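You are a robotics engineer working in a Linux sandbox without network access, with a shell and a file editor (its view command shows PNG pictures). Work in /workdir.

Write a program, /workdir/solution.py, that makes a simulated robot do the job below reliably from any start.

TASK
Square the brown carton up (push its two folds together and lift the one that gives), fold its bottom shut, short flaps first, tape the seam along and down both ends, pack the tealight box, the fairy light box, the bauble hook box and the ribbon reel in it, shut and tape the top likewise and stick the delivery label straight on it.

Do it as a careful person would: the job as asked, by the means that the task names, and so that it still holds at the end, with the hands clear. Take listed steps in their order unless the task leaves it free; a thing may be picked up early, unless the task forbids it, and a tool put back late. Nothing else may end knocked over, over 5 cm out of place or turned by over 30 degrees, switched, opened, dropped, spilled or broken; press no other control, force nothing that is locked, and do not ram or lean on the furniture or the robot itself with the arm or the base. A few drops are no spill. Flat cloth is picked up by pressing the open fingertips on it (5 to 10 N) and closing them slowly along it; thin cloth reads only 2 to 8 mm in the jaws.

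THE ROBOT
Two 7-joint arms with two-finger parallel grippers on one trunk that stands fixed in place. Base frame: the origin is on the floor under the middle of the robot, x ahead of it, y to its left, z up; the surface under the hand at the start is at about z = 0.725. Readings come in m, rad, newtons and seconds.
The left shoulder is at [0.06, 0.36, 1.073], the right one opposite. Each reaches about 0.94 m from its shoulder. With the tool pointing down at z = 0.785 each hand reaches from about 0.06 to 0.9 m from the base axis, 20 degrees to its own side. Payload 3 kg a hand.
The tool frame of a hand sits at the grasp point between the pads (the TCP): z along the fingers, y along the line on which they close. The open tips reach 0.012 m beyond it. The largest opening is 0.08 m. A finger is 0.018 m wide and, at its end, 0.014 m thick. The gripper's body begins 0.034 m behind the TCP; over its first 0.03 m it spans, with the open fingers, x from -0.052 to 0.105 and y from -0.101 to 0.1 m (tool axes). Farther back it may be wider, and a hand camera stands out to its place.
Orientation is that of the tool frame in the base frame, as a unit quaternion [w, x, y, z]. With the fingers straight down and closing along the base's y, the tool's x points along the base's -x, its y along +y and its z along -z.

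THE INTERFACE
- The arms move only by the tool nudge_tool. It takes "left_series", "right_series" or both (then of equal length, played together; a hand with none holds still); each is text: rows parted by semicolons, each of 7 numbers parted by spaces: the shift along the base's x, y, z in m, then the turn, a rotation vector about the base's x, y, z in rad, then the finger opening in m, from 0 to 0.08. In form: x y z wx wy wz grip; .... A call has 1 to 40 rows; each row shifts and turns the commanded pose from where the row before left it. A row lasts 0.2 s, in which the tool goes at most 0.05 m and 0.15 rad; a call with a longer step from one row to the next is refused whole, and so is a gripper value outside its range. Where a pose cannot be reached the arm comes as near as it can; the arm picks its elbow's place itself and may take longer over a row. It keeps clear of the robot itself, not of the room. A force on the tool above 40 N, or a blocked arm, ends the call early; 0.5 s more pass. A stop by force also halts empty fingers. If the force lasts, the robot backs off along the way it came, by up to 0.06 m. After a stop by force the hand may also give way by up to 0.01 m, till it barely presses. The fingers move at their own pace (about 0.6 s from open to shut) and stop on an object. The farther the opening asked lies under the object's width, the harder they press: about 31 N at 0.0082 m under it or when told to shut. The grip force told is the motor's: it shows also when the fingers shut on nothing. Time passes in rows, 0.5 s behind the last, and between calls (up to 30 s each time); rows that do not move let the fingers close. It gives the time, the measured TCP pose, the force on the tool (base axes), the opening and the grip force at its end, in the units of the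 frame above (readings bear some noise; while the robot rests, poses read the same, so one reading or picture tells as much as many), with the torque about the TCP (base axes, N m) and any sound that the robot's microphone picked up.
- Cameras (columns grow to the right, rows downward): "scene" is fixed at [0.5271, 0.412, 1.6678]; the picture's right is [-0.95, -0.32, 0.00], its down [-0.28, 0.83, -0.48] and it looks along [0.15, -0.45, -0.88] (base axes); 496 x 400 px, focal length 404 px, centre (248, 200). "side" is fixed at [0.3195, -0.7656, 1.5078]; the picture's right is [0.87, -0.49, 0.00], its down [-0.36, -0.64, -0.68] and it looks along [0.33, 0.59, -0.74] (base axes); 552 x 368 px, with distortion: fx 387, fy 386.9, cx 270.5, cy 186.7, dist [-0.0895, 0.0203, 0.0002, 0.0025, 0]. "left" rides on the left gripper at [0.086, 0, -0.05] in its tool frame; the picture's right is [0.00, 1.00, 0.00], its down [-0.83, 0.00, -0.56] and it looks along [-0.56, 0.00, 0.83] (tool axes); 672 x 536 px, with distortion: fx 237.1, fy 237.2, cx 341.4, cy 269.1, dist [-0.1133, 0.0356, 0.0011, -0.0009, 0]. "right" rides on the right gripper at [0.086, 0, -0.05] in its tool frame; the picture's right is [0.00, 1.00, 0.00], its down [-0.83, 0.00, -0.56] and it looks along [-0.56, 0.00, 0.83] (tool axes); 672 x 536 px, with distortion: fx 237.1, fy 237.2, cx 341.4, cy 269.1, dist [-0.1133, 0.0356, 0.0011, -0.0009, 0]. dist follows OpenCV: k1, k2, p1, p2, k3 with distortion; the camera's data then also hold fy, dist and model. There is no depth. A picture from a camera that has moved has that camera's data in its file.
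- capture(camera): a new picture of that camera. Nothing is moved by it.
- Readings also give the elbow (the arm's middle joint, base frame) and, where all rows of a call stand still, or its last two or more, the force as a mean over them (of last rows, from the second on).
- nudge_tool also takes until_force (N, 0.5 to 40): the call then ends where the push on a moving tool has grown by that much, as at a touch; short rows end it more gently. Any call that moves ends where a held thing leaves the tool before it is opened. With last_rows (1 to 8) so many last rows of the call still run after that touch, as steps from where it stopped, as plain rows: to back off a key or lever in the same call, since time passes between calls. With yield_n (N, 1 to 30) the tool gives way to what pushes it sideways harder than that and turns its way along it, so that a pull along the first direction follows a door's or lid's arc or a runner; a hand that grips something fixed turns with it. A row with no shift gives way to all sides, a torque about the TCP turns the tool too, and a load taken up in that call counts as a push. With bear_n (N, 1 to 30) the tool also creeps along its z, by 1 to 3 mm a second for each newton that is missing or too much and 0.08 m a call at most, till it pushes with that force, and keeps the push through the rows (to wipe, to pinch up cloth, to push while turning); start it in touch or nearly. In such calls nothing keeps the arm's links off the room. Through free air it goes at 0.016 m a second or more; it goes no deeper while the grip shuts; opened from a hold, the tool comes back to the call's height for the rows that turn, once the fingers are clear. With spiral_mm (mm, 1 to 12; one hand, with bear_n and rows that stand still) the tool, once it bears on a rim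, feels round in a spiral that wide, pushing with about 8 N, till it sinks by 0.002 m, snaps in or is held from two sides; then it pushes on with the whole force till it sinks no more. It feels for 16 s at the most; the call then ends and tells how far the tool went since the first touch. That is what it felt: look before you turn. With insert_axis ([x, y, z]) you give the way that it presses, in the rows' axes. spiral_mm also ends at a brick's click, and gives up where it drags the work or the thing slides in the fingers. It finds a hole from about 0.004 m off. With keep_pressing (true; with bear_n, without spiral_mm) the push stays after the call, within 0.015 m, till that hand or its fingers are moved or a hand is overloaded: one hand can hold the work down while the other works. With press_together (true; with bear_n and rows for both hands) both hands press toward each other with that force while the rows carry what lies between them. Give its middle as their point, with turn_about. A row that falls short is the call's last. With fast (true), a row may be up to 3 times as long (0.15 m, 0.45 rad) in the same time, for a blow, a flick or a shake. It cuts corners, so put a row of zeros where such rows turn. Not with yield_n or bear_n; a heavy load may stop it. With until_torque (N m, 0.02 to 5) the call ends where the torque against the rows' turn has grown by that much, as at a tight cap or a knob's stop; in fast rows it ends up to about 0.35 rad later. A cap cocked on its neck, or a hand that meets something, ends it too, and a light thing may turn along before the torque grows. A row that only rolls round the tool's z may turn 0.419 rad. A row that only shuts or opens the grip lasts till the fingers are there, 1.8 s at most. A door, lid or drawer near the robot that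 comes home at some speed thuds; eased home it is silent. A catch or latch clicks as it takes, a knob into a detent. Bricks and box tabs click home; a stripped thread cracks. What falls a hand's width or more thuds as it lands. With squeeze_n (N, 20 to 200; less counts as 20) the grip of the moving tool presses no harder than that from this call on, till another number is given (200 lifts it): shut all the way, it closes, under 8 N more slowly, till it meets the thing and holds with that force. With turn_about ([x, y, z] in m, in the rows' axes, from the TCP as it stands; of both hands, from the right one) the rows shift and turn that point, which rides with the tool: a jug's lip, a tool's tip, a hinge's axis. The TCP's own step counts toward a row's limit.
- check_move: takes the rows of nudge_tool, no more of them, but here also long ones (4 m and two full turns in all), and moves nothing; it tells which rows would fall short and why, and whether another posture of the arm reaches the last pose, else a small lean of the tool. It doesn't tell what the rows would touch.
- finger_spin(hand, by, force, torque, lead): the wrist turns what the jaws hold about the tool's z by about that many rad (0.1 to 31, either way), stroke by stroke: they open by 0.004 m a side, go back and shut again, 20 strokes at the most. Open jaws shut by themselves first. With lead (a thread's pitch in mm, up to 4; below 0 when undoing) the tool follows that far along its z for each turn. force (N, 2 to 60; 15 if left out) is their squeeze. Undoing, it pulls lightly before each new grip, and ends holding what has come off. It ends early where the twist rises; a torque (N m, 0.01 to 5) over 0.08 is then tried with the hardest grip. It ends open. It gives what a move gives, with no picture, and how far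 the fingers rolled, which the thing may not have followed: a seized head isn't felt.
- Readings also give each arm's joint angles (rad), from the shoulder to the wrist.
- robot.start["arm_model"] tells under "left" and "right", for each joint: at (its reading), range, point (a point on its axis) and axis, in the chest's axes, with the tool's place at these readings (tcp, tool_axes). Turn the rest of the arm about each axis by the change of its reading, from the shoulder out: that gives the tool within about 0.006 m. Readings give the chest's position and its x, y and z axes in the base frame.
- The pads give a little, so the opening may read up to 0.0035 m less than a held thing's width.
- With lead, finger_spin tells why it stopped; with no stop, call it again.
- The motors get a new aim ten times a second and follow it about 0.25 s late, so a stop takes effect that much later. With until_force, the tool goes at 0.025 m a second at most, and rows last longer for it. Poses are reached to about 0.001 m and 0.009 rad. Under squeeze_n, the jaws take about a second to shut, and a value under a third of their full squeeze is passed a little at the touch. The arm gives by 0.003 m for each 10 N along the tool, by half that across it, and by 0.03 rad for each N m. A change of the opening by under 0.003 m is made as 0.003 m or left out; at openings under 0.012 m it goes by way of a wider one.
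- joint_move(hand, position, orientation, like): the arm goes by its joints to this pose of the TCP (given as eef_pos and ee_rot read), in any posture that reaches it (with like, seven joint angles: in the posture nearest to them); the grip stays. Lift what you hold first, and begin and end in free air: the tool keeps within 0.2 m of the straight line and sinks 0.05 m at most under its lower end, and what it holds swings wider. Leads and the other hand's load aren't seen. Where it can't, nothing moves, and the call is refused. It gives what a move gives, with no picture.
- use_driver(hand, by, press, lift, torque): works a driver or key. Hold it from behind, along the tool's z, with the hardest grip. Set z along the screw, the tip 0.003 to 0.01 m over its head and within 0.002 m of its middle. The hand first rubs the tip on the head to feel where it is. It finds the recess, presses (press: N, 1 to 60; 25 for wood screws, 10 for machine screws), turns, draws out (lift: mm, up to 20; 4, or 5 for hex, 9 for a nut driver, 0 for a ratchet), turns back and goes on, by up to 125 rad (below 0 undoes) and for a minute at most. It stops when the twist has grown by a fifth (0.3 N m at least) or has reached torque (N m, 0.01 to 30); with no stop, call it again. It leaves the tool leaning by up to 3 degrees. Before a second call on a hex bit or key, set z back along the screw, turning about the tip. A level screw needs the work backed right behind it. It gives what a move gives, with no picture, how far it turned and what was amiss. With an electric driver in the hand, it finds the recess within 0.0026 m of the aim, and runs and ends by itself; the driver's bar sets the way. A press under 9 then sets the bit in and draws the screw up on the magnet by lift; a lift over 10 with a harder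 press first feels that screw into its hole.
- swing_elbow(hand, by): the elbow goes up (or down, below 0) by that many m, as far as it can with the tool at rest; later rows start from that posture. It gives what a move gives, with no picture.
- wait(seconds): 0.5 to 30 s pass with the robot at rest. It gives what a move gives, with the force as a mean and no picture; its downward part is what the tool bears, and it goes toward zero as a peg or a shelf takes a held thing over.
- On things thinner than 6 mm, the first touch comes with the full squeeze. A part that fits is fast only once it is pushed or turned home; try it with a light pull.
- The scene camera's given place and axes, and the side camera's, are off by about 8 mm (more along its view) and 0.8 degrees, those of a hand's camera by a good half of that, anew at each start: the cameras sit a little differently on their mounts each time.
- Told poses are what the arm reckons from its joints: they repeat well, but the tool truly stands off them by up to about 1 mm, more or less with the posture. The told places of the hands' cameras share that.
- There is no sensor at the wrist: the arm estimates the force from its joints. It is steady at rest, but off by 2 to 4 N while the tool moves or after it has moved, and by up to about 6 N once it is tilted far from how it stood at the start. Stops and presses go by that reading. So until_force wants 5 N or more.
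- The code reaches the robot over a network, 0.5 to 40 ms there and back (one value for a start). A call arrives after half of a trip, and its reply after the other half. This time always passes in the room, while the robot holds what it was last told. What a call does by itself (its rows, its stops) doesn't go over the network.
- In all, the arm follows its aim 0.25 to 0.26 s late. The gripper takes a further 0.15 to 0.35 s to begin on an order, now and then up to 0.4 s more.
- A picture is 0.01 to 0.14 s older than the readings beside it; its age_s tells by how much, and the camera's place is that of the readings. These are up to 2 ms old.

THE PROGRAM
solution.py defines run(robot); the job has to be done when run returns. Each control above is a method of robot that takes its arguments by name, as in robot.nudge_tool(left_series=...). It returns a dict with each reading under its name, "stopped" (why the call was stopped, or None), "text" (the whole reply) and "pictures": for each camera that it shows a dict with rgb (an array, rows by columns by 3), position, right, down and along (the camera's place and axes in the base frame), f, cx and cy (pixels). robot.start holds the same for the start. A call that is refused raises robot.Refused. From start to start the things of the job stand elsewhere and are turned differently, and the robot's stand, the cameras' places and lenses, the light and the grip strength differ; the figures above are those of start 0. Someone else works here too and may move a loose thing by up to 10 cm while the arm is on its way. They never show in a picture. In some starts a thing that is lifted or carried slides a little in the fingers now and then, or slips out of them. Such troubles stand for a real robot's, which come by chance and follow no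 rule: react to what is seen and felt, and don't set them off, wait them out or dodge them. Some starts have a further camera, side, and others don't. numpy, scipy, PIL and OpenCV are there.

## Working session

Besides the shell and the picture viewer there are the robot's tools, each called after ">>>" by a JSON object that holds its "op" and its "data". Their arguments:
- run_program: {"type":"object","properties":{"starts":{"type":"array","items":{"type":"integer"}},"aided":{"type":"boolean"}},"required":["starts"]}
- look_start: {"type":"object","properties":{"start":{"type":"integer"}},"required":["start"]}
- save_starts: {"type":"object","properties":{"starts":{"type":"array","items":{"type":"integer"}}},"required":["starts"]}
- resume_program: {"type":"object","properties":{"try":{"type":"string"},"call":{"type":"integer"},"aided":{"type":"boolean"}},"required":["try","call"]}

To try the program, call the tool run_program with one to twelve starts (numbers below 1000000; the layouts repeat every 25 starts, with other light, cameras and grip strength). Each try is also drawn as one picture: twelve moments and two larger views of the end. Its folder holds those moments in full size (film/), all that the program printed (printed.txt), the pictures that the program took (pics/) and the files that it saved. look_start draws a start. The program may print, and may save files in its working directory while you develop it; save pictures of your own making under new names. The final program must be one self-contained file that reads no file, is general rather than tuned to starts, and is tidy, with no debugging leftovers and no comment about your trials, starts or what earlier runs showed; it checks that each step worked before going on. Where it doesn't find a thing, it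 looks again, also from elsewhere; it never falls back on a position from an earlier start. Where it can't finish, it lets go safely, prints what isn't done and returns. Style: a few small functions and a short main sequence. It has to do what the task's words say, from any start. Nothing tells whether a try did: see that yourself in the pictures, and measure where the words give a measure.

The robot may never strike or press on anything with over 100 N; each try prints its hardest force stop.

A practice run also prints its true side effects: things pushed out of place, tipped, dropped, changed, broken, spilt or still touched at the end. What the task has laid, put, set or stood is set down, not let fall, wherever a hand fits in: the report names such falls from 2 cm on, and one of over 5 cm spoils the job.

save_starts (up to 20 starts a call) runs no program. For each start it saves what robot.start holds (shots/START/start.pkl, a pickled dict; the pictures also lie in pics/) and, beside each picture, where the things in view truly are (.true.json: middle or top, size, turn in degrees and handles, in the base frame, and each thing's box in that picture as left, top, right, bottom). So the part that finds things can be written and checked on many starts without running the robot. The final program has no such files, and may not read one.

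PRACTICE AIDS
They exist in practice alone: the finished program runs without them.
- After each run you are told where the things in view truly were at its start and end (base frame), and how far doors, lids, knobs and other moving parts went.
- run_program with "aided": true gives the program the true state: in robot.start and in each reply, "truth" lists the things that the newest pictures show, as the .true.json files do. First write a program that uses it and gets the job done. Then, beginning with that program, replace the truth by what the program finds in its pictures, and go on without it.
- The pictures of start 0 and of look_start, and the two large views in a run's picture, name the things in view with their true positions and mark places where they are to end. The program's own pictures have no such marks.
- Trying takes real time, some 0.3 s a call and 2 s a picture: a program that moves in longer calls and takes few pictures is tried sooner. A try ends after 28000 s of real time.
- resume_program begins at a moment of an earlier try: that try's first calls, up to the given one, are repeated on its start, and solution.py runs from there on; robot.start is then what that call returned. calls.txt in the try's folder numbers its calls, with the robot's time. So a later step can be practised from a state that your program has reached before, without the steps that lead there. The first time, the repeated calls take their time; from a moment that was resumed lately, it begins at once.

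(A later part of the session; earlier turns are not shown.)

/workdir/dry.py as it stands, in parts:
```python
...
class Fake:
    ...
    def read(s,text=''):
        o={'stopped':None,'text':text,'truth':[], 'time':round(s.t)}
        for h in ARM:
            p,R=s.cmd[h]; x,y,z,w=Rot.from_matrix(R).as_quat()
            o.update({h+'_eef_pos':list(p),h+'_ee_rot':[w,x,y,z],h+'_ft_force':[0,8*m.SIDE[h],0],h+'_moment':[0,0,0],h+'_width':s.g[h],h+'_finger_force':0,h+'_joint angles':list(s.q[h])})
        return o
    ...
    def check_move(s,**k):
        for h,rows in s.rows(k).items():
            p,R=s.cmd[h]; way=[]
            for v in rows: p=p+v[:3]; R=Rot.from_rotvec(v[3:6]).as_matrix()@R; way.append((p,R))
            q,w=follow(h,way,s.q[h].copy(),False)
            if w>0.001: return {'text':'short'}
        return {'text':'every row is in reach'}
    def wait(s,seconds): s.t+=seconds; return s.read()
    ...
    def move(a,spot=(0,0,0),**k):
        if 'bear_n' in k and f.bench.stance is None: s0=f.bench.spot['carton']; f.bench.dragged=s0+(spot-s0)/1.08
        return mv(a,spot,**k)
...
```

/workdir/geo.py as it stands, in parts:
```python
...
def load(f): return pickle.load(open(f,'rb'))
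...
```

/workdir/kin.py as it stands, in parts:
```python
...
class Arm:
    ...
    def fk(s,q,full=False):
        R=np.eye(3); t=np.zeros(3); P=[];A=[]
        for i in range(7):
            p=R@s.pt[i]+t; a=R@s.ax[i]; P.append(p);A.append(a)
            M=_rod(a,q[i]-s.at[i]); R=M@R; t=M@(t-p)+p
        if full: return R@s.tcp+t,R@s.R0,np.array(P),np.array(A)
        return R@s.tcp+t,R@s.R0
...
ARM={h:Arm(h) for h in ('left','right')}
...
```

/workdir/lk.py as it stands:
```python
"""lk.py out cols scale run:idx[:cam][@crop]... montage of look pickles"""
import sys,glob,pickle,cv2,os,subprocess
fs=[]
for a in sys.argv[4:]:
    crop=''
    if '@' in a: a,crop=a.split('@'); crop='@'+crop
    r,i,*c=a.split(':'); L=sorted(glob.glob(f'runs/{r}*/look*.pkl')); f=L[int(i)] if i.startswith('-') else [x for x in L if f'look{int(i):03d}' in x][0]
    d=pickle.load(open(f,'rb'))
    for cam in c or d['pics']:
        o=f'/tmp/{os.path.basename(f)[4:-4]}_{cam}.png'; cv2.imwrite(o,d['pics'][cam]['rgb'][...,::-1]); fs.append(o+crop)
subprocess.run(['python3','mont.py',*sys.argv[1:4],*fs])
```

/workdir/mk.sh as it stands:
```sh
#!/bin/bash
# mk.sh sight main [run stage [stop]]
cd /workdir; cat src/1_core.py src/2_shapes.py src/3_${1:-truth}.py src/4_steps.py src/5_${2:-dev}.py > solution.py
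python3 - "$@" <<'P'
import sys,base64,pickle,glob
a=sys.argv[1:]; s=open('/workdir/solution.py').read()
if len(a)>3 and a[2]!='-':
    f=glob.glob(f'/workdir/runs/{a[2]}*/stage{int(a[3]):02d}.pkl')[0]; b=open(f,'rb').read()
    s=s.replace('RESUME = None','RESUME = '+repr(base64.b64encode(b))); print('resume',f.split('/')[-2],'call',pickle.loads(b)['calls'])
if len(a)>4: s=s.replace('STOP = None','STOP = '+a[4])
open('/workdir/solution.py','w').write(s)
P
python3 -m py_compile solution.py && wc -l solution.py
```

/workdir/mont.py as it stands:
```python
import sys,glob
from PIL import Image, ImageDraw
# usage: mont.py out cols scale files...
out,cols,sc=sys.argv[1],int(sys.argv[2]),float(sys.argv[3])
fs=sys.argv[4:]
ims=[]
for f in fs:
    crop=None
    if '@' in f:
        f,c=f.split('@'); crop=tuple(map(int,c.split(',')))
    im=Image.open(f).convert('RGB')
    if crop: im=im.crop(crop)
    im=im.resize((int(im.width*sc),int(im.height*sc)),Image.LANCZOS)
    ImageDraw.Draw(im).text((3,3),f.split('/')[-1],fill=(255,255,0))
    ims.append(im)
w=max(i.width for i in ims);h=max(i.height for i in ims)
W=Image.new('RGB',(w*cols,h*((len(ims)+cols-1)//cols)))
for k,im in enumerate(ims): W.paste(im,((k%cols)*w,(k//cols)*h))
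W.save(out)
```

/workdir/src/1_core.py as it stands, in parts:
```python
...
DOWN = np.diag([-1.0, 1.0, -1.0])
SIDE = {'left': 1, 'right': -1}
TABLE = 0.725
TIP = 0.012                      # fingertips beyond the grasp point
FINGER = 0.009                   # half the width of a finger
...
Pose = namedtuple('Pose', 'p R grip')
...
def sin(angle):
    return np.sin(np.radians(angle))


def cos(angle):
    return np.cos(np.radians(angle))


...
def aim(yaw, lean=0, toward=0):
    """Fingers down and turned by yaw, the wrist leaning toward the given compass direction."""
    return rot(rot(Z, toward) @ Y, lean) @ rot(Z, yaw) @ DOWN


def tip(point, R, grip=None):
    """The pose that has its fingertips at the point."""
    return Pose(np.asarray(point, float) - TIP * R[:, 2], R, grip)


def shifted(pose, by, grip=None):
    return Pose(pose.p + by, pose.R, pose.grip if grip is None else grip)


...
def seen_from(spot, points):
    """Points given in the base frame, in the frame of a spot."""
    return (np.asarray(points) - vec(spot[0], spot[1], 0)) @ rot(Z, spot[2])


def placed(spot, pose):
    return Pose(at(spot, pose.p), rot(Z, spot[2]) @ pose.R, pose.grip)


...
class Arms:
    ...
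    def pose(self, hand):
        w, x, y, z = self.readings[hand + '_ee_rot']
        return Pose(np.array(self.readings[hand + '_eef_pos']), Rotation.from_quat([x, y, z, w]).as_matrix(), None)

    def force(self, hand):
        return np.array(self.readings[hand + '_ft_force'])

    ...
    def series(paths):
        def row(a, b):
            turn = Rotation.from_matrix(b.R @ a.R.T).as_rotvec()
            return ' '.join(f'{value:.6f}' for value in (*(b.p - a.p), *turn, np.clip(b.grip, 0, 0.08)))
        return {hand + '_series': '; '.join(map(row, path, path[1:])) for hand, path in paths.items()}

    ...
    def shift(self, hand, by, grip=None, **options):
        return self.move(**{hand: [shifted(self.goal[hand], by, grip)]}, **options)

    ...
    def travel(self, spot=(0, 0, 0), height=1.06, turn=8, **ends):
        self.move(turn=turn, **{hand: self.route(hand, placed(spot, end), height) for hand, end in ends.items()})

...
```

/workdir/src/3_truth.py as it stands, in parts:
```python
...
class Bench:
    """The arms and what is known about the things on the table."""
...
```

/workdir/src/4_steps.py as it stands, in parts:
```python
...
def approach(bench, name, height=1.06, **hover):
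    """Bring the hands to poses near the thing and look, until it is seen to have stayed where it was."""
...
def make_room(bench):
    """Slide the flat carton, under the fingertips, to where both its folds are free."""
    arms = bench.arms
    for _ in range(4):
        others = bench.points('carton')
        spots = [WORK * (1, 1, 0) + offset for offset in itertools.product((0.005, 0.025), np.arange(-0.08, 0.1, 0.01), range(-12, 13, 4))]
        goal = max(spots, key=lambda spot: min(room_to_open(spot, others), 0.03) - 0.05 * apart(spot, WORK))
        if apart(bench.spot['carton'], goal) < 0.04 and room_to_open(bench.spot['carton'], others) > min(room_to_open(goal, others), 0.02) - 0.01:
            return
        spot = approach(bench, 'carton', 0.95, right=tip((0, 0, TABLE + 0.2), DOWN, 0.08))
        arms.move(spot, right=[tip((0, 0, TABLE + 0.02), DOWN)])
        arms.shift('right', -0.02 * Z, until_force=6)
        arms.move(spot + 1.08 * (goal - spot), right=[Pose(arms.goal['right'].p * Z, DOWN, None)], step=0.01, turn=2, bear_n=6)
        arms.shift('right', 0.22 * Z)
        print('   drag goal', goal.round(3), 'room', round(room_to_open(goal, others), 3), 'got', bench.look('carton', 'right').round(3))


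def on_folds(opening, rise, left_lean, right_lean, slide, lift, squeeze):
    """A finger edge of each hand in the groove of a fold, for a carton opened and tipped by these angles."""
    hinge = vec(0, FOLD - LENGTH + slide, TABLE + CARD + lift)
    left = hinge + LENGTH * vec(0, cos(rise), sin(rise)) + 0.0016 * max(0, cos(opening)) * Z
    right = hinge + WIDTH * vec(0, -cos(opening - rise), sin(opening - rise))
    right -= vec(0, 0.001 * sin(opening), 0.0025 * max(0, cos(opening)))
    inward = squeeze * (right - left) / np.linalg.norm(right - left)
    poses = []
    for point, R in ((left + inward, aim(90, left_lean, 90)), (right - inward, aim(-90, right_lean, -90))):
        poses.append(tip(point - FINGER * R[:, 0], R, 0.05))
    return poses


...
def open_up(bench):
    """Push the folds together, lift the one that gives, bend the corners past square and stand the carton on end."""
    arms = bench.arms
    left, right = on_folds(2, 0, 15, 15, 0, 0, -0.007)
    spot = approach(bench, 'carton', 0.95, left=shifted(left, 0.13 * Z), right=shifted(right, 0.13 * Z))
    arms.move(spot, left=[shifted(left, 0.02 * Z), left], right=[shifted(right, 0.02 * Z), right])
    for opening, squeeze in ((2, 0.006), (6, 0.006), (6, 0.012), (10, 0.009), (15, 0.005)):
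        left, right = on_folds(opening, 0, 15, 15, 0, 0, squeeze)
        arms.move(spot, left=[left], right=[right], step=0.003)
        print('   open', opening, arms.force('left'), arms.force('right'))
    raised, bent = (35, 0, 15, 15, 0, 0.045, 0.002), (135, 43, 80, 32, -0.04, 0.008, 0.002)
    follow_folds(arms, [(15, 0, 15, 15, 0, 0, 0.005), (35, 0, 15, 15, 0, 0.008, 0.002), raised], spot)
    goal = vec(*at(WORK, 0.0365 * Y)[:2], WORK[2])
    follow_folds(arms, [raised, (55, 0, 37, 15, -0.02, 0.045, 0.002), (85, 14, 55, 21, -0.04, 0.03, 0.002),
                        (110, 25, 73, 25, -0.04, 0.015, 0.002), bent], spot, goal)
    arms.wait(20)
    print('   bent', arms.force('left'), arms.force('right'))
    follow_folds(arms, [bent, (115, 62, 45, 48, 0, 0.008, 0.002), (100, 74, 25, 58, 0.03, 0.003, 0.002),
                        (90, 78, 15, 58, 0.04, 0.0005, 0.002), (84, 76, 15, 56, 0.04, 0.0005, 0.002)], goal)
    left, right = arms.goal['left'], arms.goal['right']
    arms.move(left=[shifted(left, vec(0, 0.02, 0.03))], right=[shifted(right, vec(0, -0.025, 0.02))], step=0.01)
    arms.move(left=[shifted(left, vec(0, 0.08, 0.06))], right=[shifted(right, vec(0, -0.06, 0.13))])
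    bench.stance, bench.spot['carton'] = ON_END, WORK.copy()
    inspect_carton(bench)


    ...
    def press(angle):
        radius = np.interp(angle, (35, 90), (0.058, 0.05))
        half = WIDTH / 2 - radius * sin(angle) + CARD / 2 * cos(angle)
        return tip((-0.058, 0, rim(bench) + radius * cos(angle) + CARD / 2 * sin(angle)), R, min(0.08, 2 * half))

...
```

View /workdir/v/a.png

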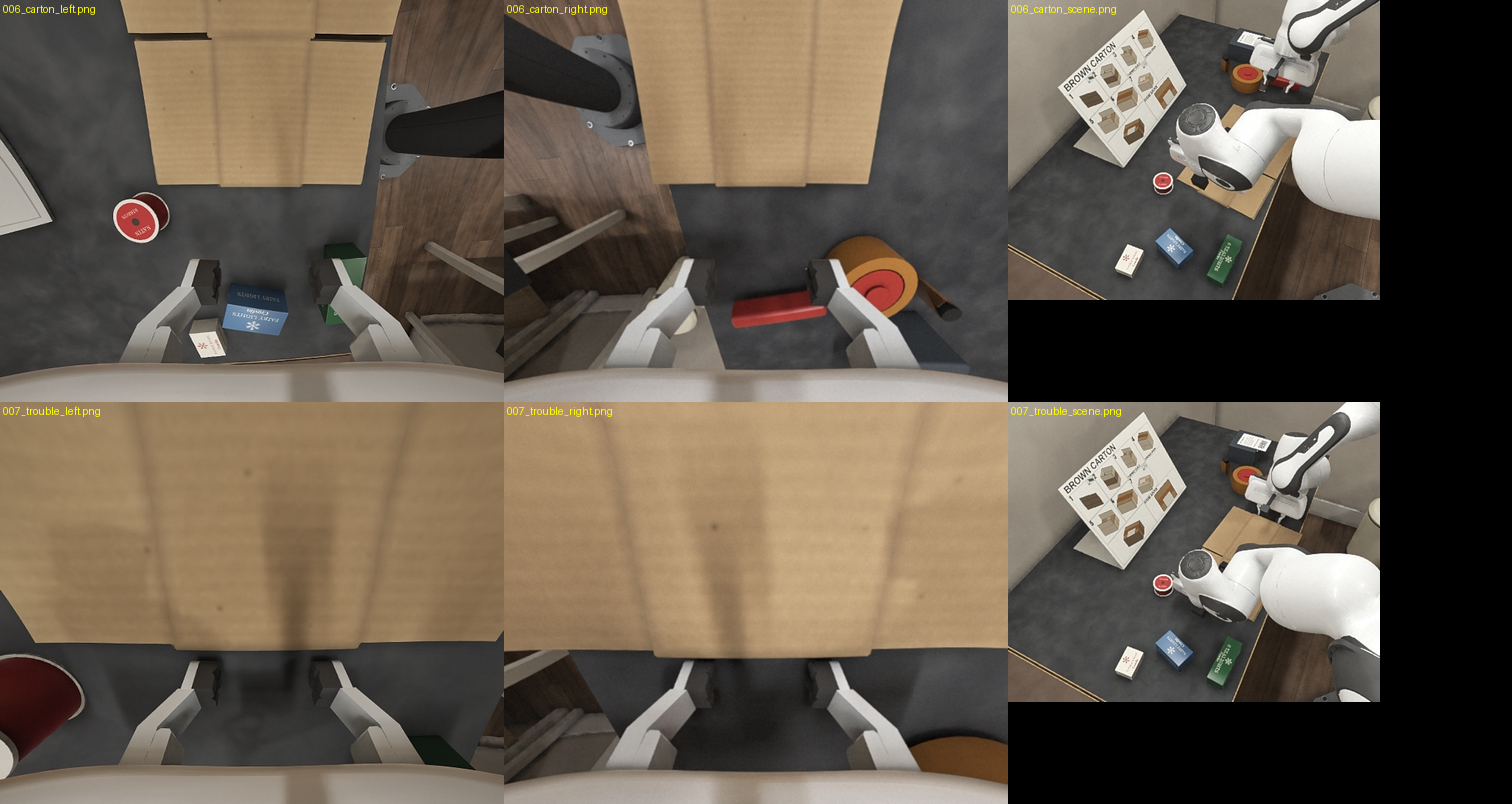

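```bash
cd /workdir; python3 - <<'E'
s=open('src/4_steps.py').read()
s=s.replace("""        spot = approach(bench, 'carton', 0.95, right=tip((0, 0, TABLE + 0.2), DOWN, 0.08))
        arms.move(spot, right=[tip((0, 0, TABLE + 0.02), DOWN)])
        arms.shift('right', -0.02 * Z, until_force=6)
        arms.move(spot + 1.08 * (goal - spot), right=[Pose(arms.goal['right'].p * Z, DOWN, None)], step=0.01, turn=2, bear_n=6)
""","""        press = tip((0, -0.035, TABLE + 0.025), DOWN, 0.08)
        spot = approach(bench, 'carton', 0.95, right=shifted(press, 0.18 * Z))
        arms.move(spot, right=[press])
        arms.shift('right', -0.025 * Z, until_force=6)
        press.p[2] = arms.goal['right'].p[2]
        arms.move(spot + 1.05 * (goal - spot), right=[press], step=0.008, turn=2, bear_n=8)
""")
s=s.replace("""    arms.move(spot, left=[shifted(left, 0.02 * Z), left], right=[shifted(right, 0.02 * Z), right])
""","""    arms.move(spot, left=[shifted(left, 0.008 * Z)], right=[shifted(right, 0.008 * Z)], step=0.03)
    for hand in SIDE:
        arms.shift(hand, -0.016 * Z, until_force=6, step=0.002)
        print('   table', hand, round(arms.goal[hand].p[2] - TABLE - FINGER * sin(15) - TIP * cos(15), 4), arms.force(hand))
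        arms.shift(hand, 0.002 * Z)
    arms.move(spot, left=[left], right=[right], step=0.003)
""")
s=s.replace("0.0016 * max(0, cos(opening))","0.0023 * max(0, cos(opening))")
open('src/4_steps.py','w').write(s)
E
./mk.sh
```

```text
908 solution.py
```

>>> {"op": "run_program", "data": {"starts": [18], "aided": true}}

```text
start 18: the program ran to its end; ended at 136 s after 78 calls; force stops 0; side effects: order carton left bottom is still touched; order carton right bottom is still touched; picture: runs/042_start18/film.png
truly, at the start (base frame, m): brown carton middle [0.701, -0.12, 0.727], turned -90.0 degrees; tealight box middle [0.569, 0.19, 0.743], turned 88.0 degrees; brown carton inside top [0.656, -0.12, 0.803], turned -90.0 degrees; fairy light box middle [0.695, 0.219, 0.745], turned -19.0 degrees; bauble hook box middle [0.781, 0.293, 0.737], turned -85.0 degrees; ribbon reel middle [0.818, 0.058, 0.74], turned 21.0 degrees; delivery label middle [0.801, -0.645, 0.8], turned -90.0 degrees; brown carton back bottom flap middle [0.612, -0.27, 0.736], turned to 0.0 degrees (shut 90.0, open 0.0); brown carton front bottom flap middle [0.612, -0.12, 0.727], turned to 0.0 degrees (shut 90.0, open 0.0); brown carton left bottom flap middle [0.616, -0.085, 0.733], turned to 0.0 degrees (shut 90.0, open 0.0); brown carton back wall middle [0.701, -0.27, 0.736], turned to 178.0 degrees (shut 90.0, open 0.0); brown carton left wall middle [0.701, -0.085, 0.733], turned to 2.0 degrees (shut 90.0, open 0.0); brown carton back top flap middle [0.79, -0.27, 0.736], turned to 0.0 degrees (shut 90.0, open 0.0); brown carton front top flap middle [0.79, -0.12, 0.727], turned to 0.0 degrees (shut 90.0, open 0.0); brown carton left top flap middle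 [0.786, -0.085, 0.733], turned to 0.0 degrees (shut 90.0, open 0.0)
truly, at the end (base frame, m): brown carton middle [0.641, -0.065, 0.851], turned 174.0 degrees; tealight box middle [0.569, 0.19, 0.743], turned 88.0 degrees; brown carton inside top [0.633, -0.142, 0.896], turned 174.0 degrees; fairy light box middle [0.695, 0.219, 0.745], turned -19.0 degrees; bauble hook box middle [0.781, 0.293, 0.737], turned -85.0 degrees; ribbon reel middle [0.818, 0.058, 0.74], turned 21.0 degrees; delivery label middle [0.801, -0.645, 0.8], turned -90.0 degrees; brown carton right bottom flap middle [0.555, -0.134, 0.916], turned to 62.1 degrees (shut 90.0, open 0.0); brown carton left bottom flap middle [0.71, -0.149, 0.915], turned to 63.1 degrees (shut 90.0, open 0.0); brown carton right wall middle [0.521, -0.13, 0.851], turned to 89.5 degrees (shut 90.0, open 0.0); brown carton left wall middle [0.744, -0.153, 0.851], turned to 89.5 degrees (shut 90.0, open 0.0); brown carton back bottom flap middle [0.621, -0.25, 0.923], turned to -56.1 degrees (shut 90.0, open 0.0); brown carton front bottom flap middle [0.644, -0.034, 0.923], turned to -56.6 degrees (shut 90.0, open 0.0); brown carton back wall middle [0.624, -0.218, 0.851], turned to 90.5 degrees (shut 90.0, open 0.0); brown carton right top flap middle [0.521, -0.13, 0.767], turned to 0.1 degrees (shut 90.0, open 0.0); brown carton left top flap middle [0.744, -0.153, 0.767], turned to 0.0 degrees (shut 90.0, open 0.0)
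truly, parts that move: brown carton back bottom flap turns from 90 (shut) to 0 (open) degrees: 0 at the start, -99.7 to 0 on the way, -56.1 at the end; brown carton front bottom flap turns from 90 (shut) to 0 (open) degrees: 0 at the start, -100.7 to 0.1 on the way, -56.6 at the end; brown carton left bottom flap turns from 90 (shut) to 0 (open) degrees: 0 at the start, 0 to 63.1 on the way, 63.1 at the end; brown carton back wall turns from 90 (shut) to 0 (open) degrees: 178 at the start, 45 to 178 on the way, 90.5 at the end; brown carton left wall turns from 90 (shut) to 0 (open) degrees: 2 at the start, 2 to 135 on the way, 89.5 at the end; brown carton back top flap turns from 90 (shut) to 0 (open) degrees: 0 at the start, 0 to 0.2 on the way, 0.2 at the end; brown carton front top flap turns from 90 (shut) to 0 (open) degrees: 0 at the start, 0 to 0.3 on the way, 0.3 at the end; brown carton left top flap turns from 90 (shut) to 0 (open) degrees: 0 at the start, 0 to 0 on the way, 0 at the end
== 0 survey  call 0 t=0.0
== 1 make_room  call 12 t=8.2
   drag goal [ 0.64 -0.14  4.  ] room 0.035 got [ 0.641 -0.141  4.   ]
== 2 bring_near ['tealight box'] call 21 t=18.2
== 3 bring_near ['fairy light box'] call 21 t=18.2
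== 4 bring_near ['ribbon reel'] call 21 t=18.2
== 5 bring_near ['bauble hook box'] call 21 t=18.2
== 6 open_up  call 21 t=18.2
   table left 0.0003 [-0.5  0.4  1.3]
   table right 0.0002 [-0.1  0.3  1.2]
   open 2 [ 0.  10.6 -0.1] [ 0.5 -9.8  0.2]
   open 6 [ 0.1 11.3 -0.9] [  0.9 -11.2  -1.6]
   open 6 [-1.8 21.4 -0.1] [  2.3 -22.1   0.7]
   open 10 [-0.7 16.3 -0.3] [  1.2 -14.4   0.7]
   open 15 [-0.1 11.1 -1.7] [ 0.8 -9.1  0.6]
   bent [ 2.9  4.7 -1.8] [-0.2 -6.   0. ]
   carton 0 [ 0.634  -0.148   0.8345] -6.0 theta 74.3 tilt 74 
== 7 roll_over  call 46 t=86.3
   carton 0 [ 0.634  -0.148   0.8345] -6.0 theta 74.3 tilt 74 
   clasp [3.2 8.5 6. ] [-3.4 -8.8  2.6]
   turned [ 3.6  7.8 -1.4] [-1.5 -6.9  0. ]
   carton 1 [ 0.6335 -0.141   0.851 ] -6.0 theta 89.5 tilt 90 
== 8 spread_long_flaps  call 60 t=112.3
   carton 1 [ 0.6335 -0.141   0.851 ] -6.0 theta 89.5 tilt 90 
   swept [-1.3 -1.1  4.1] [-1.2  1.1  3.9]
== 9 shut_flaps [-15] call 69 t=125.3
   carton 1 [ 0.6325 -0.1415  0.851 ] -6.0 theta 89.8 tilt 90 bb=-56 fb=-57
TROUBLE stopped in row 13 (left hand): the arm was blocked (hand on something outside); the commanded pose is now the measured one ['run:906', 'shut_flaps:598', 'fold_short_flaps:568', 'sweep:550', 'move:168']
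```

```bash
cd /workdir; r=$(ls -d runs/* | tail -1); head -c -2400 $r/printed.txt | cut -c1-200
```

```text
(no output)
```

```bash
cd /workdir; python3 lk.py v/a.png 3 0.75 042:-1;  python3 mont.py v/b.png 2 1.3 runs/042_start18/film/1[01]*; python3 - <<'E'
import pickle,glob
from kin import *
d=pickle.load(open(sorted(glob.glob('runs/042*/look*.pkl'))[-1],'rb')); r=d['readings']; print(r)
for h in ARM:
    p,R,P,A=ARM[h].fk(np.array(r[h+'_joint angles']),True); print(h,p.round(3),'\n',P.round(3))
E
python3 mont.py v/c.png 1 1 v/a.png v/b.png
```

```text
{'left_eef_pos': [0.565, -0.1348, 0.9378], 'left_ee_rot': [0.216, 0.051, 0.975, -0.013], 'left_ft_force': [-2.3, -1.1, 1.8], 'left_moment': [-0.05, -0.34, -0.22], 'left_width': 0.0, 'left_finger_force': 33.7, 'left_joint angles': [0.476, 0.538, 0.363, 1.791, -0.806, 0.632, 1.269], 'left_elbow': [0.2489, 0.2289, 1.3049], 'right_eef_pos': [0.6945, -0.1496, 0.9419], 'right_ee_rot': [0.002, 0.998, -0.052, 0.044], 'right_ft_force': [2.8, 0.4, 1.3], 'right_moment': [-0.09, 0.12, 0.01], 'right_width': 0.0, 'right_finger_force': 33.2, 'right_joint angles': [-0.7, 1.248, 1.484, 1.698, -1.337, 1.407, -2.063], 'right_elbow': [0.344, -0.492, 1.1672]}
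left [ 0.566 -0.134  0.938] 
 [[ 0.06   0.36   1.073]
 [ 0.06   0.36   1.073]
 [ 0.204  0.286  1.344]
 [ 0.249  0.229  1.305]
 [ 0.464 -0.038  1.114]
 [ 0.464 -0.038  1.114]
 [ 0.524 -0.129  1.028]]
right [ 0.695 -0.15   0.942] 
 [[ 0.06  -0.36   1.073]
 [ 0.06  -0.36   1.073]
 [ 0.289 -0.553  1.173]
 [ 0.344 -0.492  1.166]
 [ 0.627 -0.221  1.145]
 [ 0.627 -0.221  1.145]
 [ 0.686 -0.149  1.042]]
```

View /workdir/v/c.png

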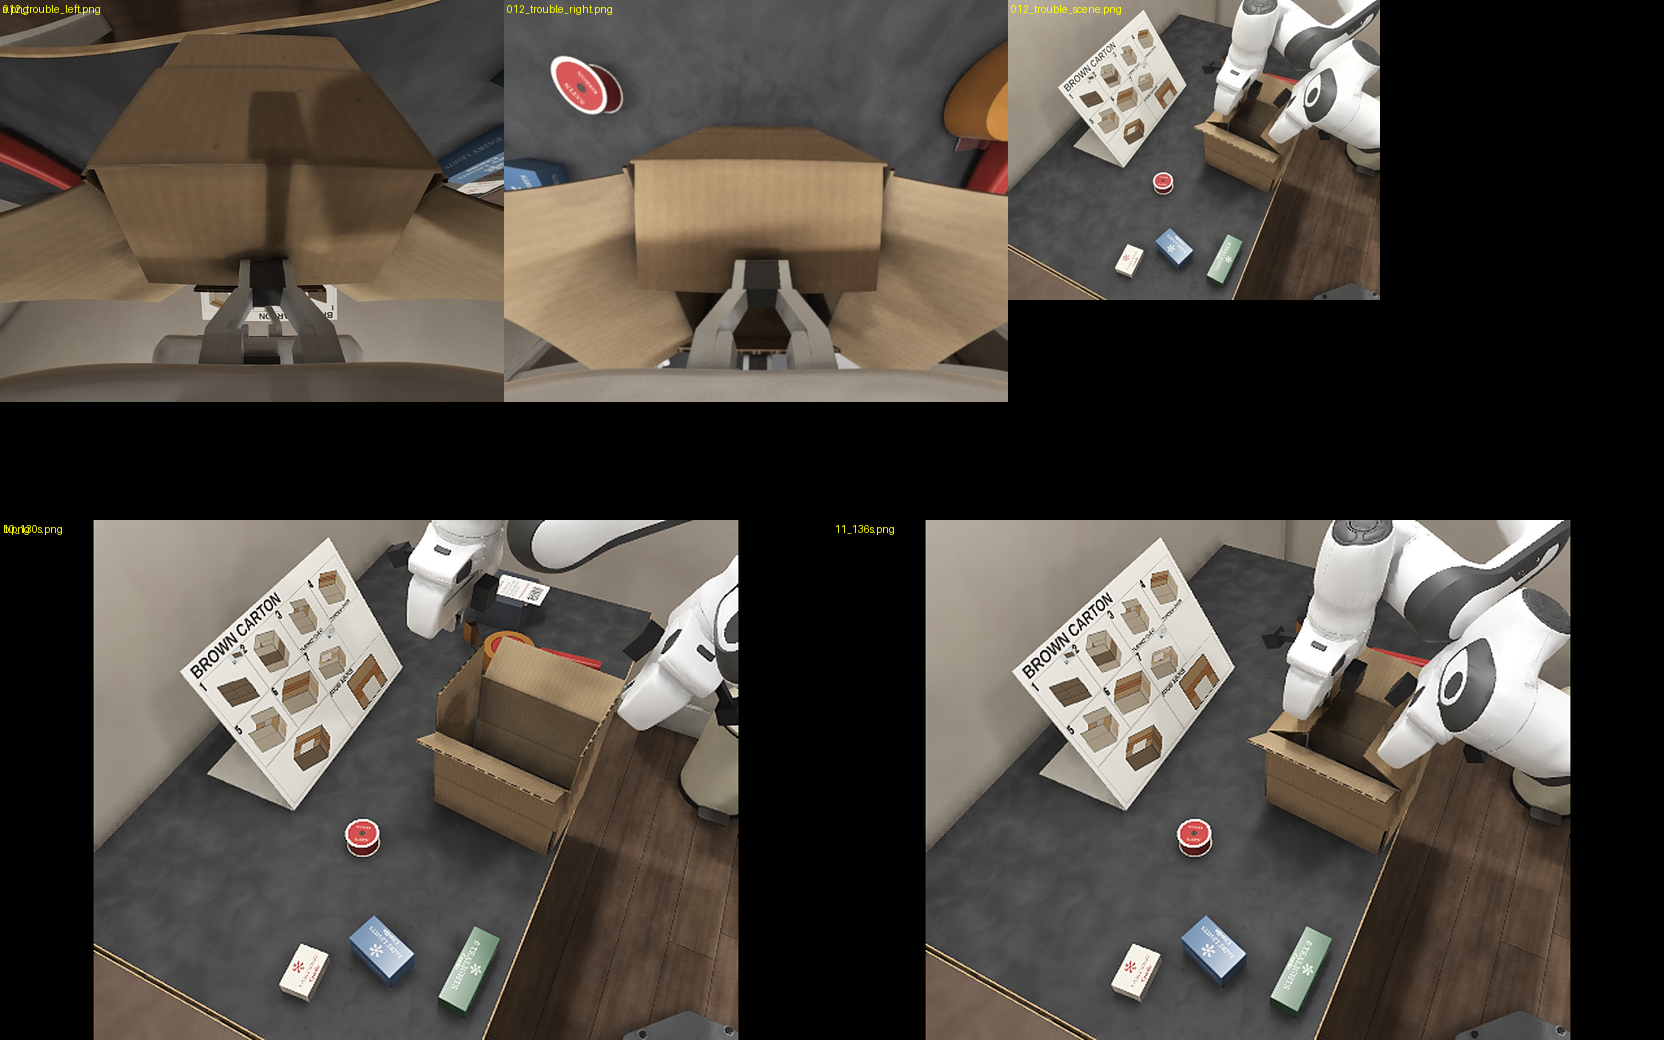

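```bash
cd /workdir; cat > src/5_x.py <<'E'
import base64, pickle
RESUME = None
def run(robot):
    np.set_printoptions(suppress=True, linewidth=200)
    if 'left_eef_pos' not in robot.start: robot.start = robot.wait(seconds=0.5)
    bench = Bench(robot); arms = bench.arms
    st = pickle.loads(base64.b64decode(RESUME))
    arms.goal = {h: Pose(*g) for h, g in st.pop('goal').items()}; bench.__dict__.update(st)
    spot = bench.spot['carton']
    def P(s, d, ll, rl): return tip((-s * d, 0, 1.0), aim(0, ll, 180) if s > 0 else aim(180, rl, 180), 0)
    for ll, rl in ((25, 5), (25, 0), (35, 0), (45, 5)):
        arms.travel(spot, left=P(1, 0.12, ll, rl), right=P(-1, 0.12, ll, rl))
        ds = np.arange(0.11, 0.015, -0.01)
        paths = arms.paths({h: [placed(spot, P(s, d, ll, rl)) for d in ds] for h, s in SIDE.items()}, 0.011, 8)
        print(ll, rl, robot.check_move(**arms.series(paths))['text'])
        try: arms.move(spot, **{h: [P(s, d, ll, rl) for d in ds] for h, s in SIDE.items()}, step=0.011)
        except Trouble as e: print(e)
        print(seen_from(spot, arms.pose('left').p).round(3), seen_from(spot, arms.pose('right').p).round(3), arms.force('left'), arms.force('right'), arms.readings['left_elbow'], arms.readings['right_elbow'])
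E
./mk.sh truth x 042 9
```

```text
resume 042_start18 call 69
896 solution.py
```

>>> {"op": "resume_program", "data": {"try": "042_start18", "call": 69, "aided": true}}

```text
start 18: the program crashed; ended at 136 s after 7 calls; force stops 0; side effects: none; picture: runs/043_start18/film.png
truly, at the start (base frame, m): brown carton middle [0.701, -0.12, 0.727], turned -90.0 degrees; tealight box middle [0.569, 0.19, 0.743], turned 88.0 degrees; brown carton inside top [0.656, -0.12, 0.803], turned -90.0 degrees; fairy light box middle [0.695, 0.219, 0.745], turned -19.0 degrees; bauble hook box middle [0.781, 0.293, 0.737], turned -85.0 degrees; ribbon reel middle [0.818, 0.058, 0.74], turned 21.0 degrees; delivery label middle [0.801, -0.645, 0.8], turned -90.0 degrees; brown carton back bottom flap middle [0.612, -0.27, 0.736], turned to 0.0 degrees (shut 90.0, open 0.0); brown carton front bottom flap middle [0.612, -0.12, 0.727], turned to 0.0 degrees (shut 90.0, open 0.0); brown carton left bottom flap middle [0.616, -0.085, 0.733], turned to 0.0 degrees (shut 90.0, open 0.0); brown carton back wall middle [0.701, -0.27, 0.736], turned to 178.0 degrees (shut 90.0, open 0.0); brown carton left wall middle [0.701, -0.085, 0.733], turned to 2.0 degrees (shut 90.0, open 0.0); brown carton back top flap middle [0.79, -0.27, 0.736], turned to 0.0 degrees (shut 90.0, open 0.0); brown carton front top flap middle [0.79, -0.12, 0.727], turned to 0.0 degrees (shut 90.0, open 0.0); brown carton left top flap middle [0.786, -0.085, 0.733], turned to 0.0 degrees (shut 90.0, open 0.0)
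truly, at the end (base frame, m): brown carton middle [0.64, -0.065, 0.851], turned 174.0 degrees; tealight box middle [0.569, 0.19, 0.743], turned 88.0 degrees; brown carton inside top [0.633, -0.141, 0.896], turned 174.0 degrees; fairy light box middle [0.695, 0.219, 0.745], turned -19.0 degrees; bauble hook box middle [0.781, 0.293, 0.737], turned -85.0 degrees; ribbon reel middle [0.818, 0.058, 0.74], turned 21.0 degrees; delivery label middle [0.801, -0.645, 0.8], turned -90.0 degrees; brown carton right bottom flap middle [0.521, -0.13, 0.936], turned to 0.0 degrees (shut 90.0, open 0.0); brown carton left bottom flap middle [0.744, -0.153, 0.936], turned to 0.0 degrees (shut 90.0, open 0.0); brown carton front bottom flap middle [0.644, -0.033, 0.923], turned to -56.7 degrees (shut 90.0, open 0.0); brown carton back bottom flap middle [0.621, -0.249, 0.923], turned to -56.1 degrees (shut 90.0, open 0.0); brown carton right wall middle [0.521, -0.13, 0.851], turned to 89.8 degrees (shut 90.0, open 0.0); brown carton left wall middle [0.744, -0.153, 0.851], turned to 89.8 degrees (shut 90.0, open 0.0); brown carton back wall middle [0.625, -0.218, 0.851], turned to 90.2 degrees (shut 90.0, open 0.0); brown carton right top flap middle [0.521, -0.13, 0.767], turned to 0.1 degrees (shut 90.0, open 0.0); brown carton left top flap middle [0.744, -0.153, 0.767], turned to 0.0 degrees (shut 90.0, open 0.0)
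truly, parts that move: brown carton back bottom flap turns from 90 (shut) to 0 (open) degrees: 0 at the start, -99.7 to 0 on the way, -56.1 at the end; brown carton front bottom flap turns from 90 (shut) to 0 (open) degrees: 0 at the start, -100.7 to 0.1 on the way, -56.7 at the end; brown carton left bottom flap turns from 90 (shut) to 0 (open) degrees: 0 at the start, 0 to 0 on the way, 0 at the end; brown carton back wall turns from 90 (shut) to 0 (open) degrees: 178 at the start, 45 to 178 on the way, 90.2 at the end; brown carton left wall turns from 90 (shut) to 0 (open) degrees: 2 at the start, 2 to 135 on the way, 89.8 at the end; brown carton back top flap turns from 90 (shut) to 0 (open) degrees: 0 at the start, 0 to 0.2 on the way, 0.2 at the end; brown carton front top flap turns from 90 (shut) to 0 (open) degrees: 0 at the start, 0 to 0.3 on the way, 0.3 at the end; brown carton left top flap turns from 90 (shut) to 0 (open) degrees: 0 at the start, 0 to 0 on the way, 0 at the end
25 5 left hand would fall short: row 3 (row 3: the arm would meet the other arm; short by 0.005 m and 0.0 rad; no clear posture reaches the last pose from here; it does with the tool turned by [-0.035, -0.262, 0.0] rad about the base axes)
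left hand out of reach, approached as far as the arm can: row 3 (row 3: the arm would meet the other arm; short by 0.005 m and 0.0 rad)
[-0.099  0.     1.01 ] [ 0.088 -0.003  1.012] [ 0.6  1.3 -0.8] [ 0.6 -0.7 -0.7] [0.207, 0.247, 1.342] [0.3141, -0.425, 1.2681]
25 0 left hand would fall short: row 6 (row 6: the arm would meet the other arm; short by 0.004 m and 0.0 rad; another posture of the arm reaches the last pose)
left hand out of reach, approached as far as the arm can: row 6 (row 6: the arm would meet the other arm; short by 0.004 m and 0.0 rad)
[-0.069 -0.     1.011] [ 0.06  -0.     1.012] [-1.8  0.   0. ] [ 1.5  0.3 -0.6] [0.2261, 0.2429, 1.3289] [0.3092, -0.428, 1.274]
Traceback (most recent call last):
  File "solution.py", line 890, in run
    arms.travel(spot, left=P(1, 0.12, ll, rl), right=P(-1, 0.12, ll, rl))
    ~~~~~~~~~~~^^^^^^^^^^^^^^^^^^^^^^^^^^^^^^^^^^^^^^^^^^^^^^^^^^^^^^^^^^
  File "solution.py", line 183, in travel
    self.move(turn=turn, **{hand: self.route(hand, placed(spot, end), height) for hand, end in ends.items()})
    ~~~~~~~~~^^^^^^^^^^^^^^^^^^^^^^^^^^^^^^^^^^^^^^^^^^^^^^^^^^^^^^^^^^^^^^^^^^^^^^^^^^^^^^^^^^^^^^^^^^^^^^^^
  File "solution.py", line 168, in move
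    raise Trouble(fault)
<run_path>.Trouble: left hand out of reach, approached as far as the arm can: row 1 (row 1: the arm would meet the other arm; short by 0.014 m and 0.0 rad)
```

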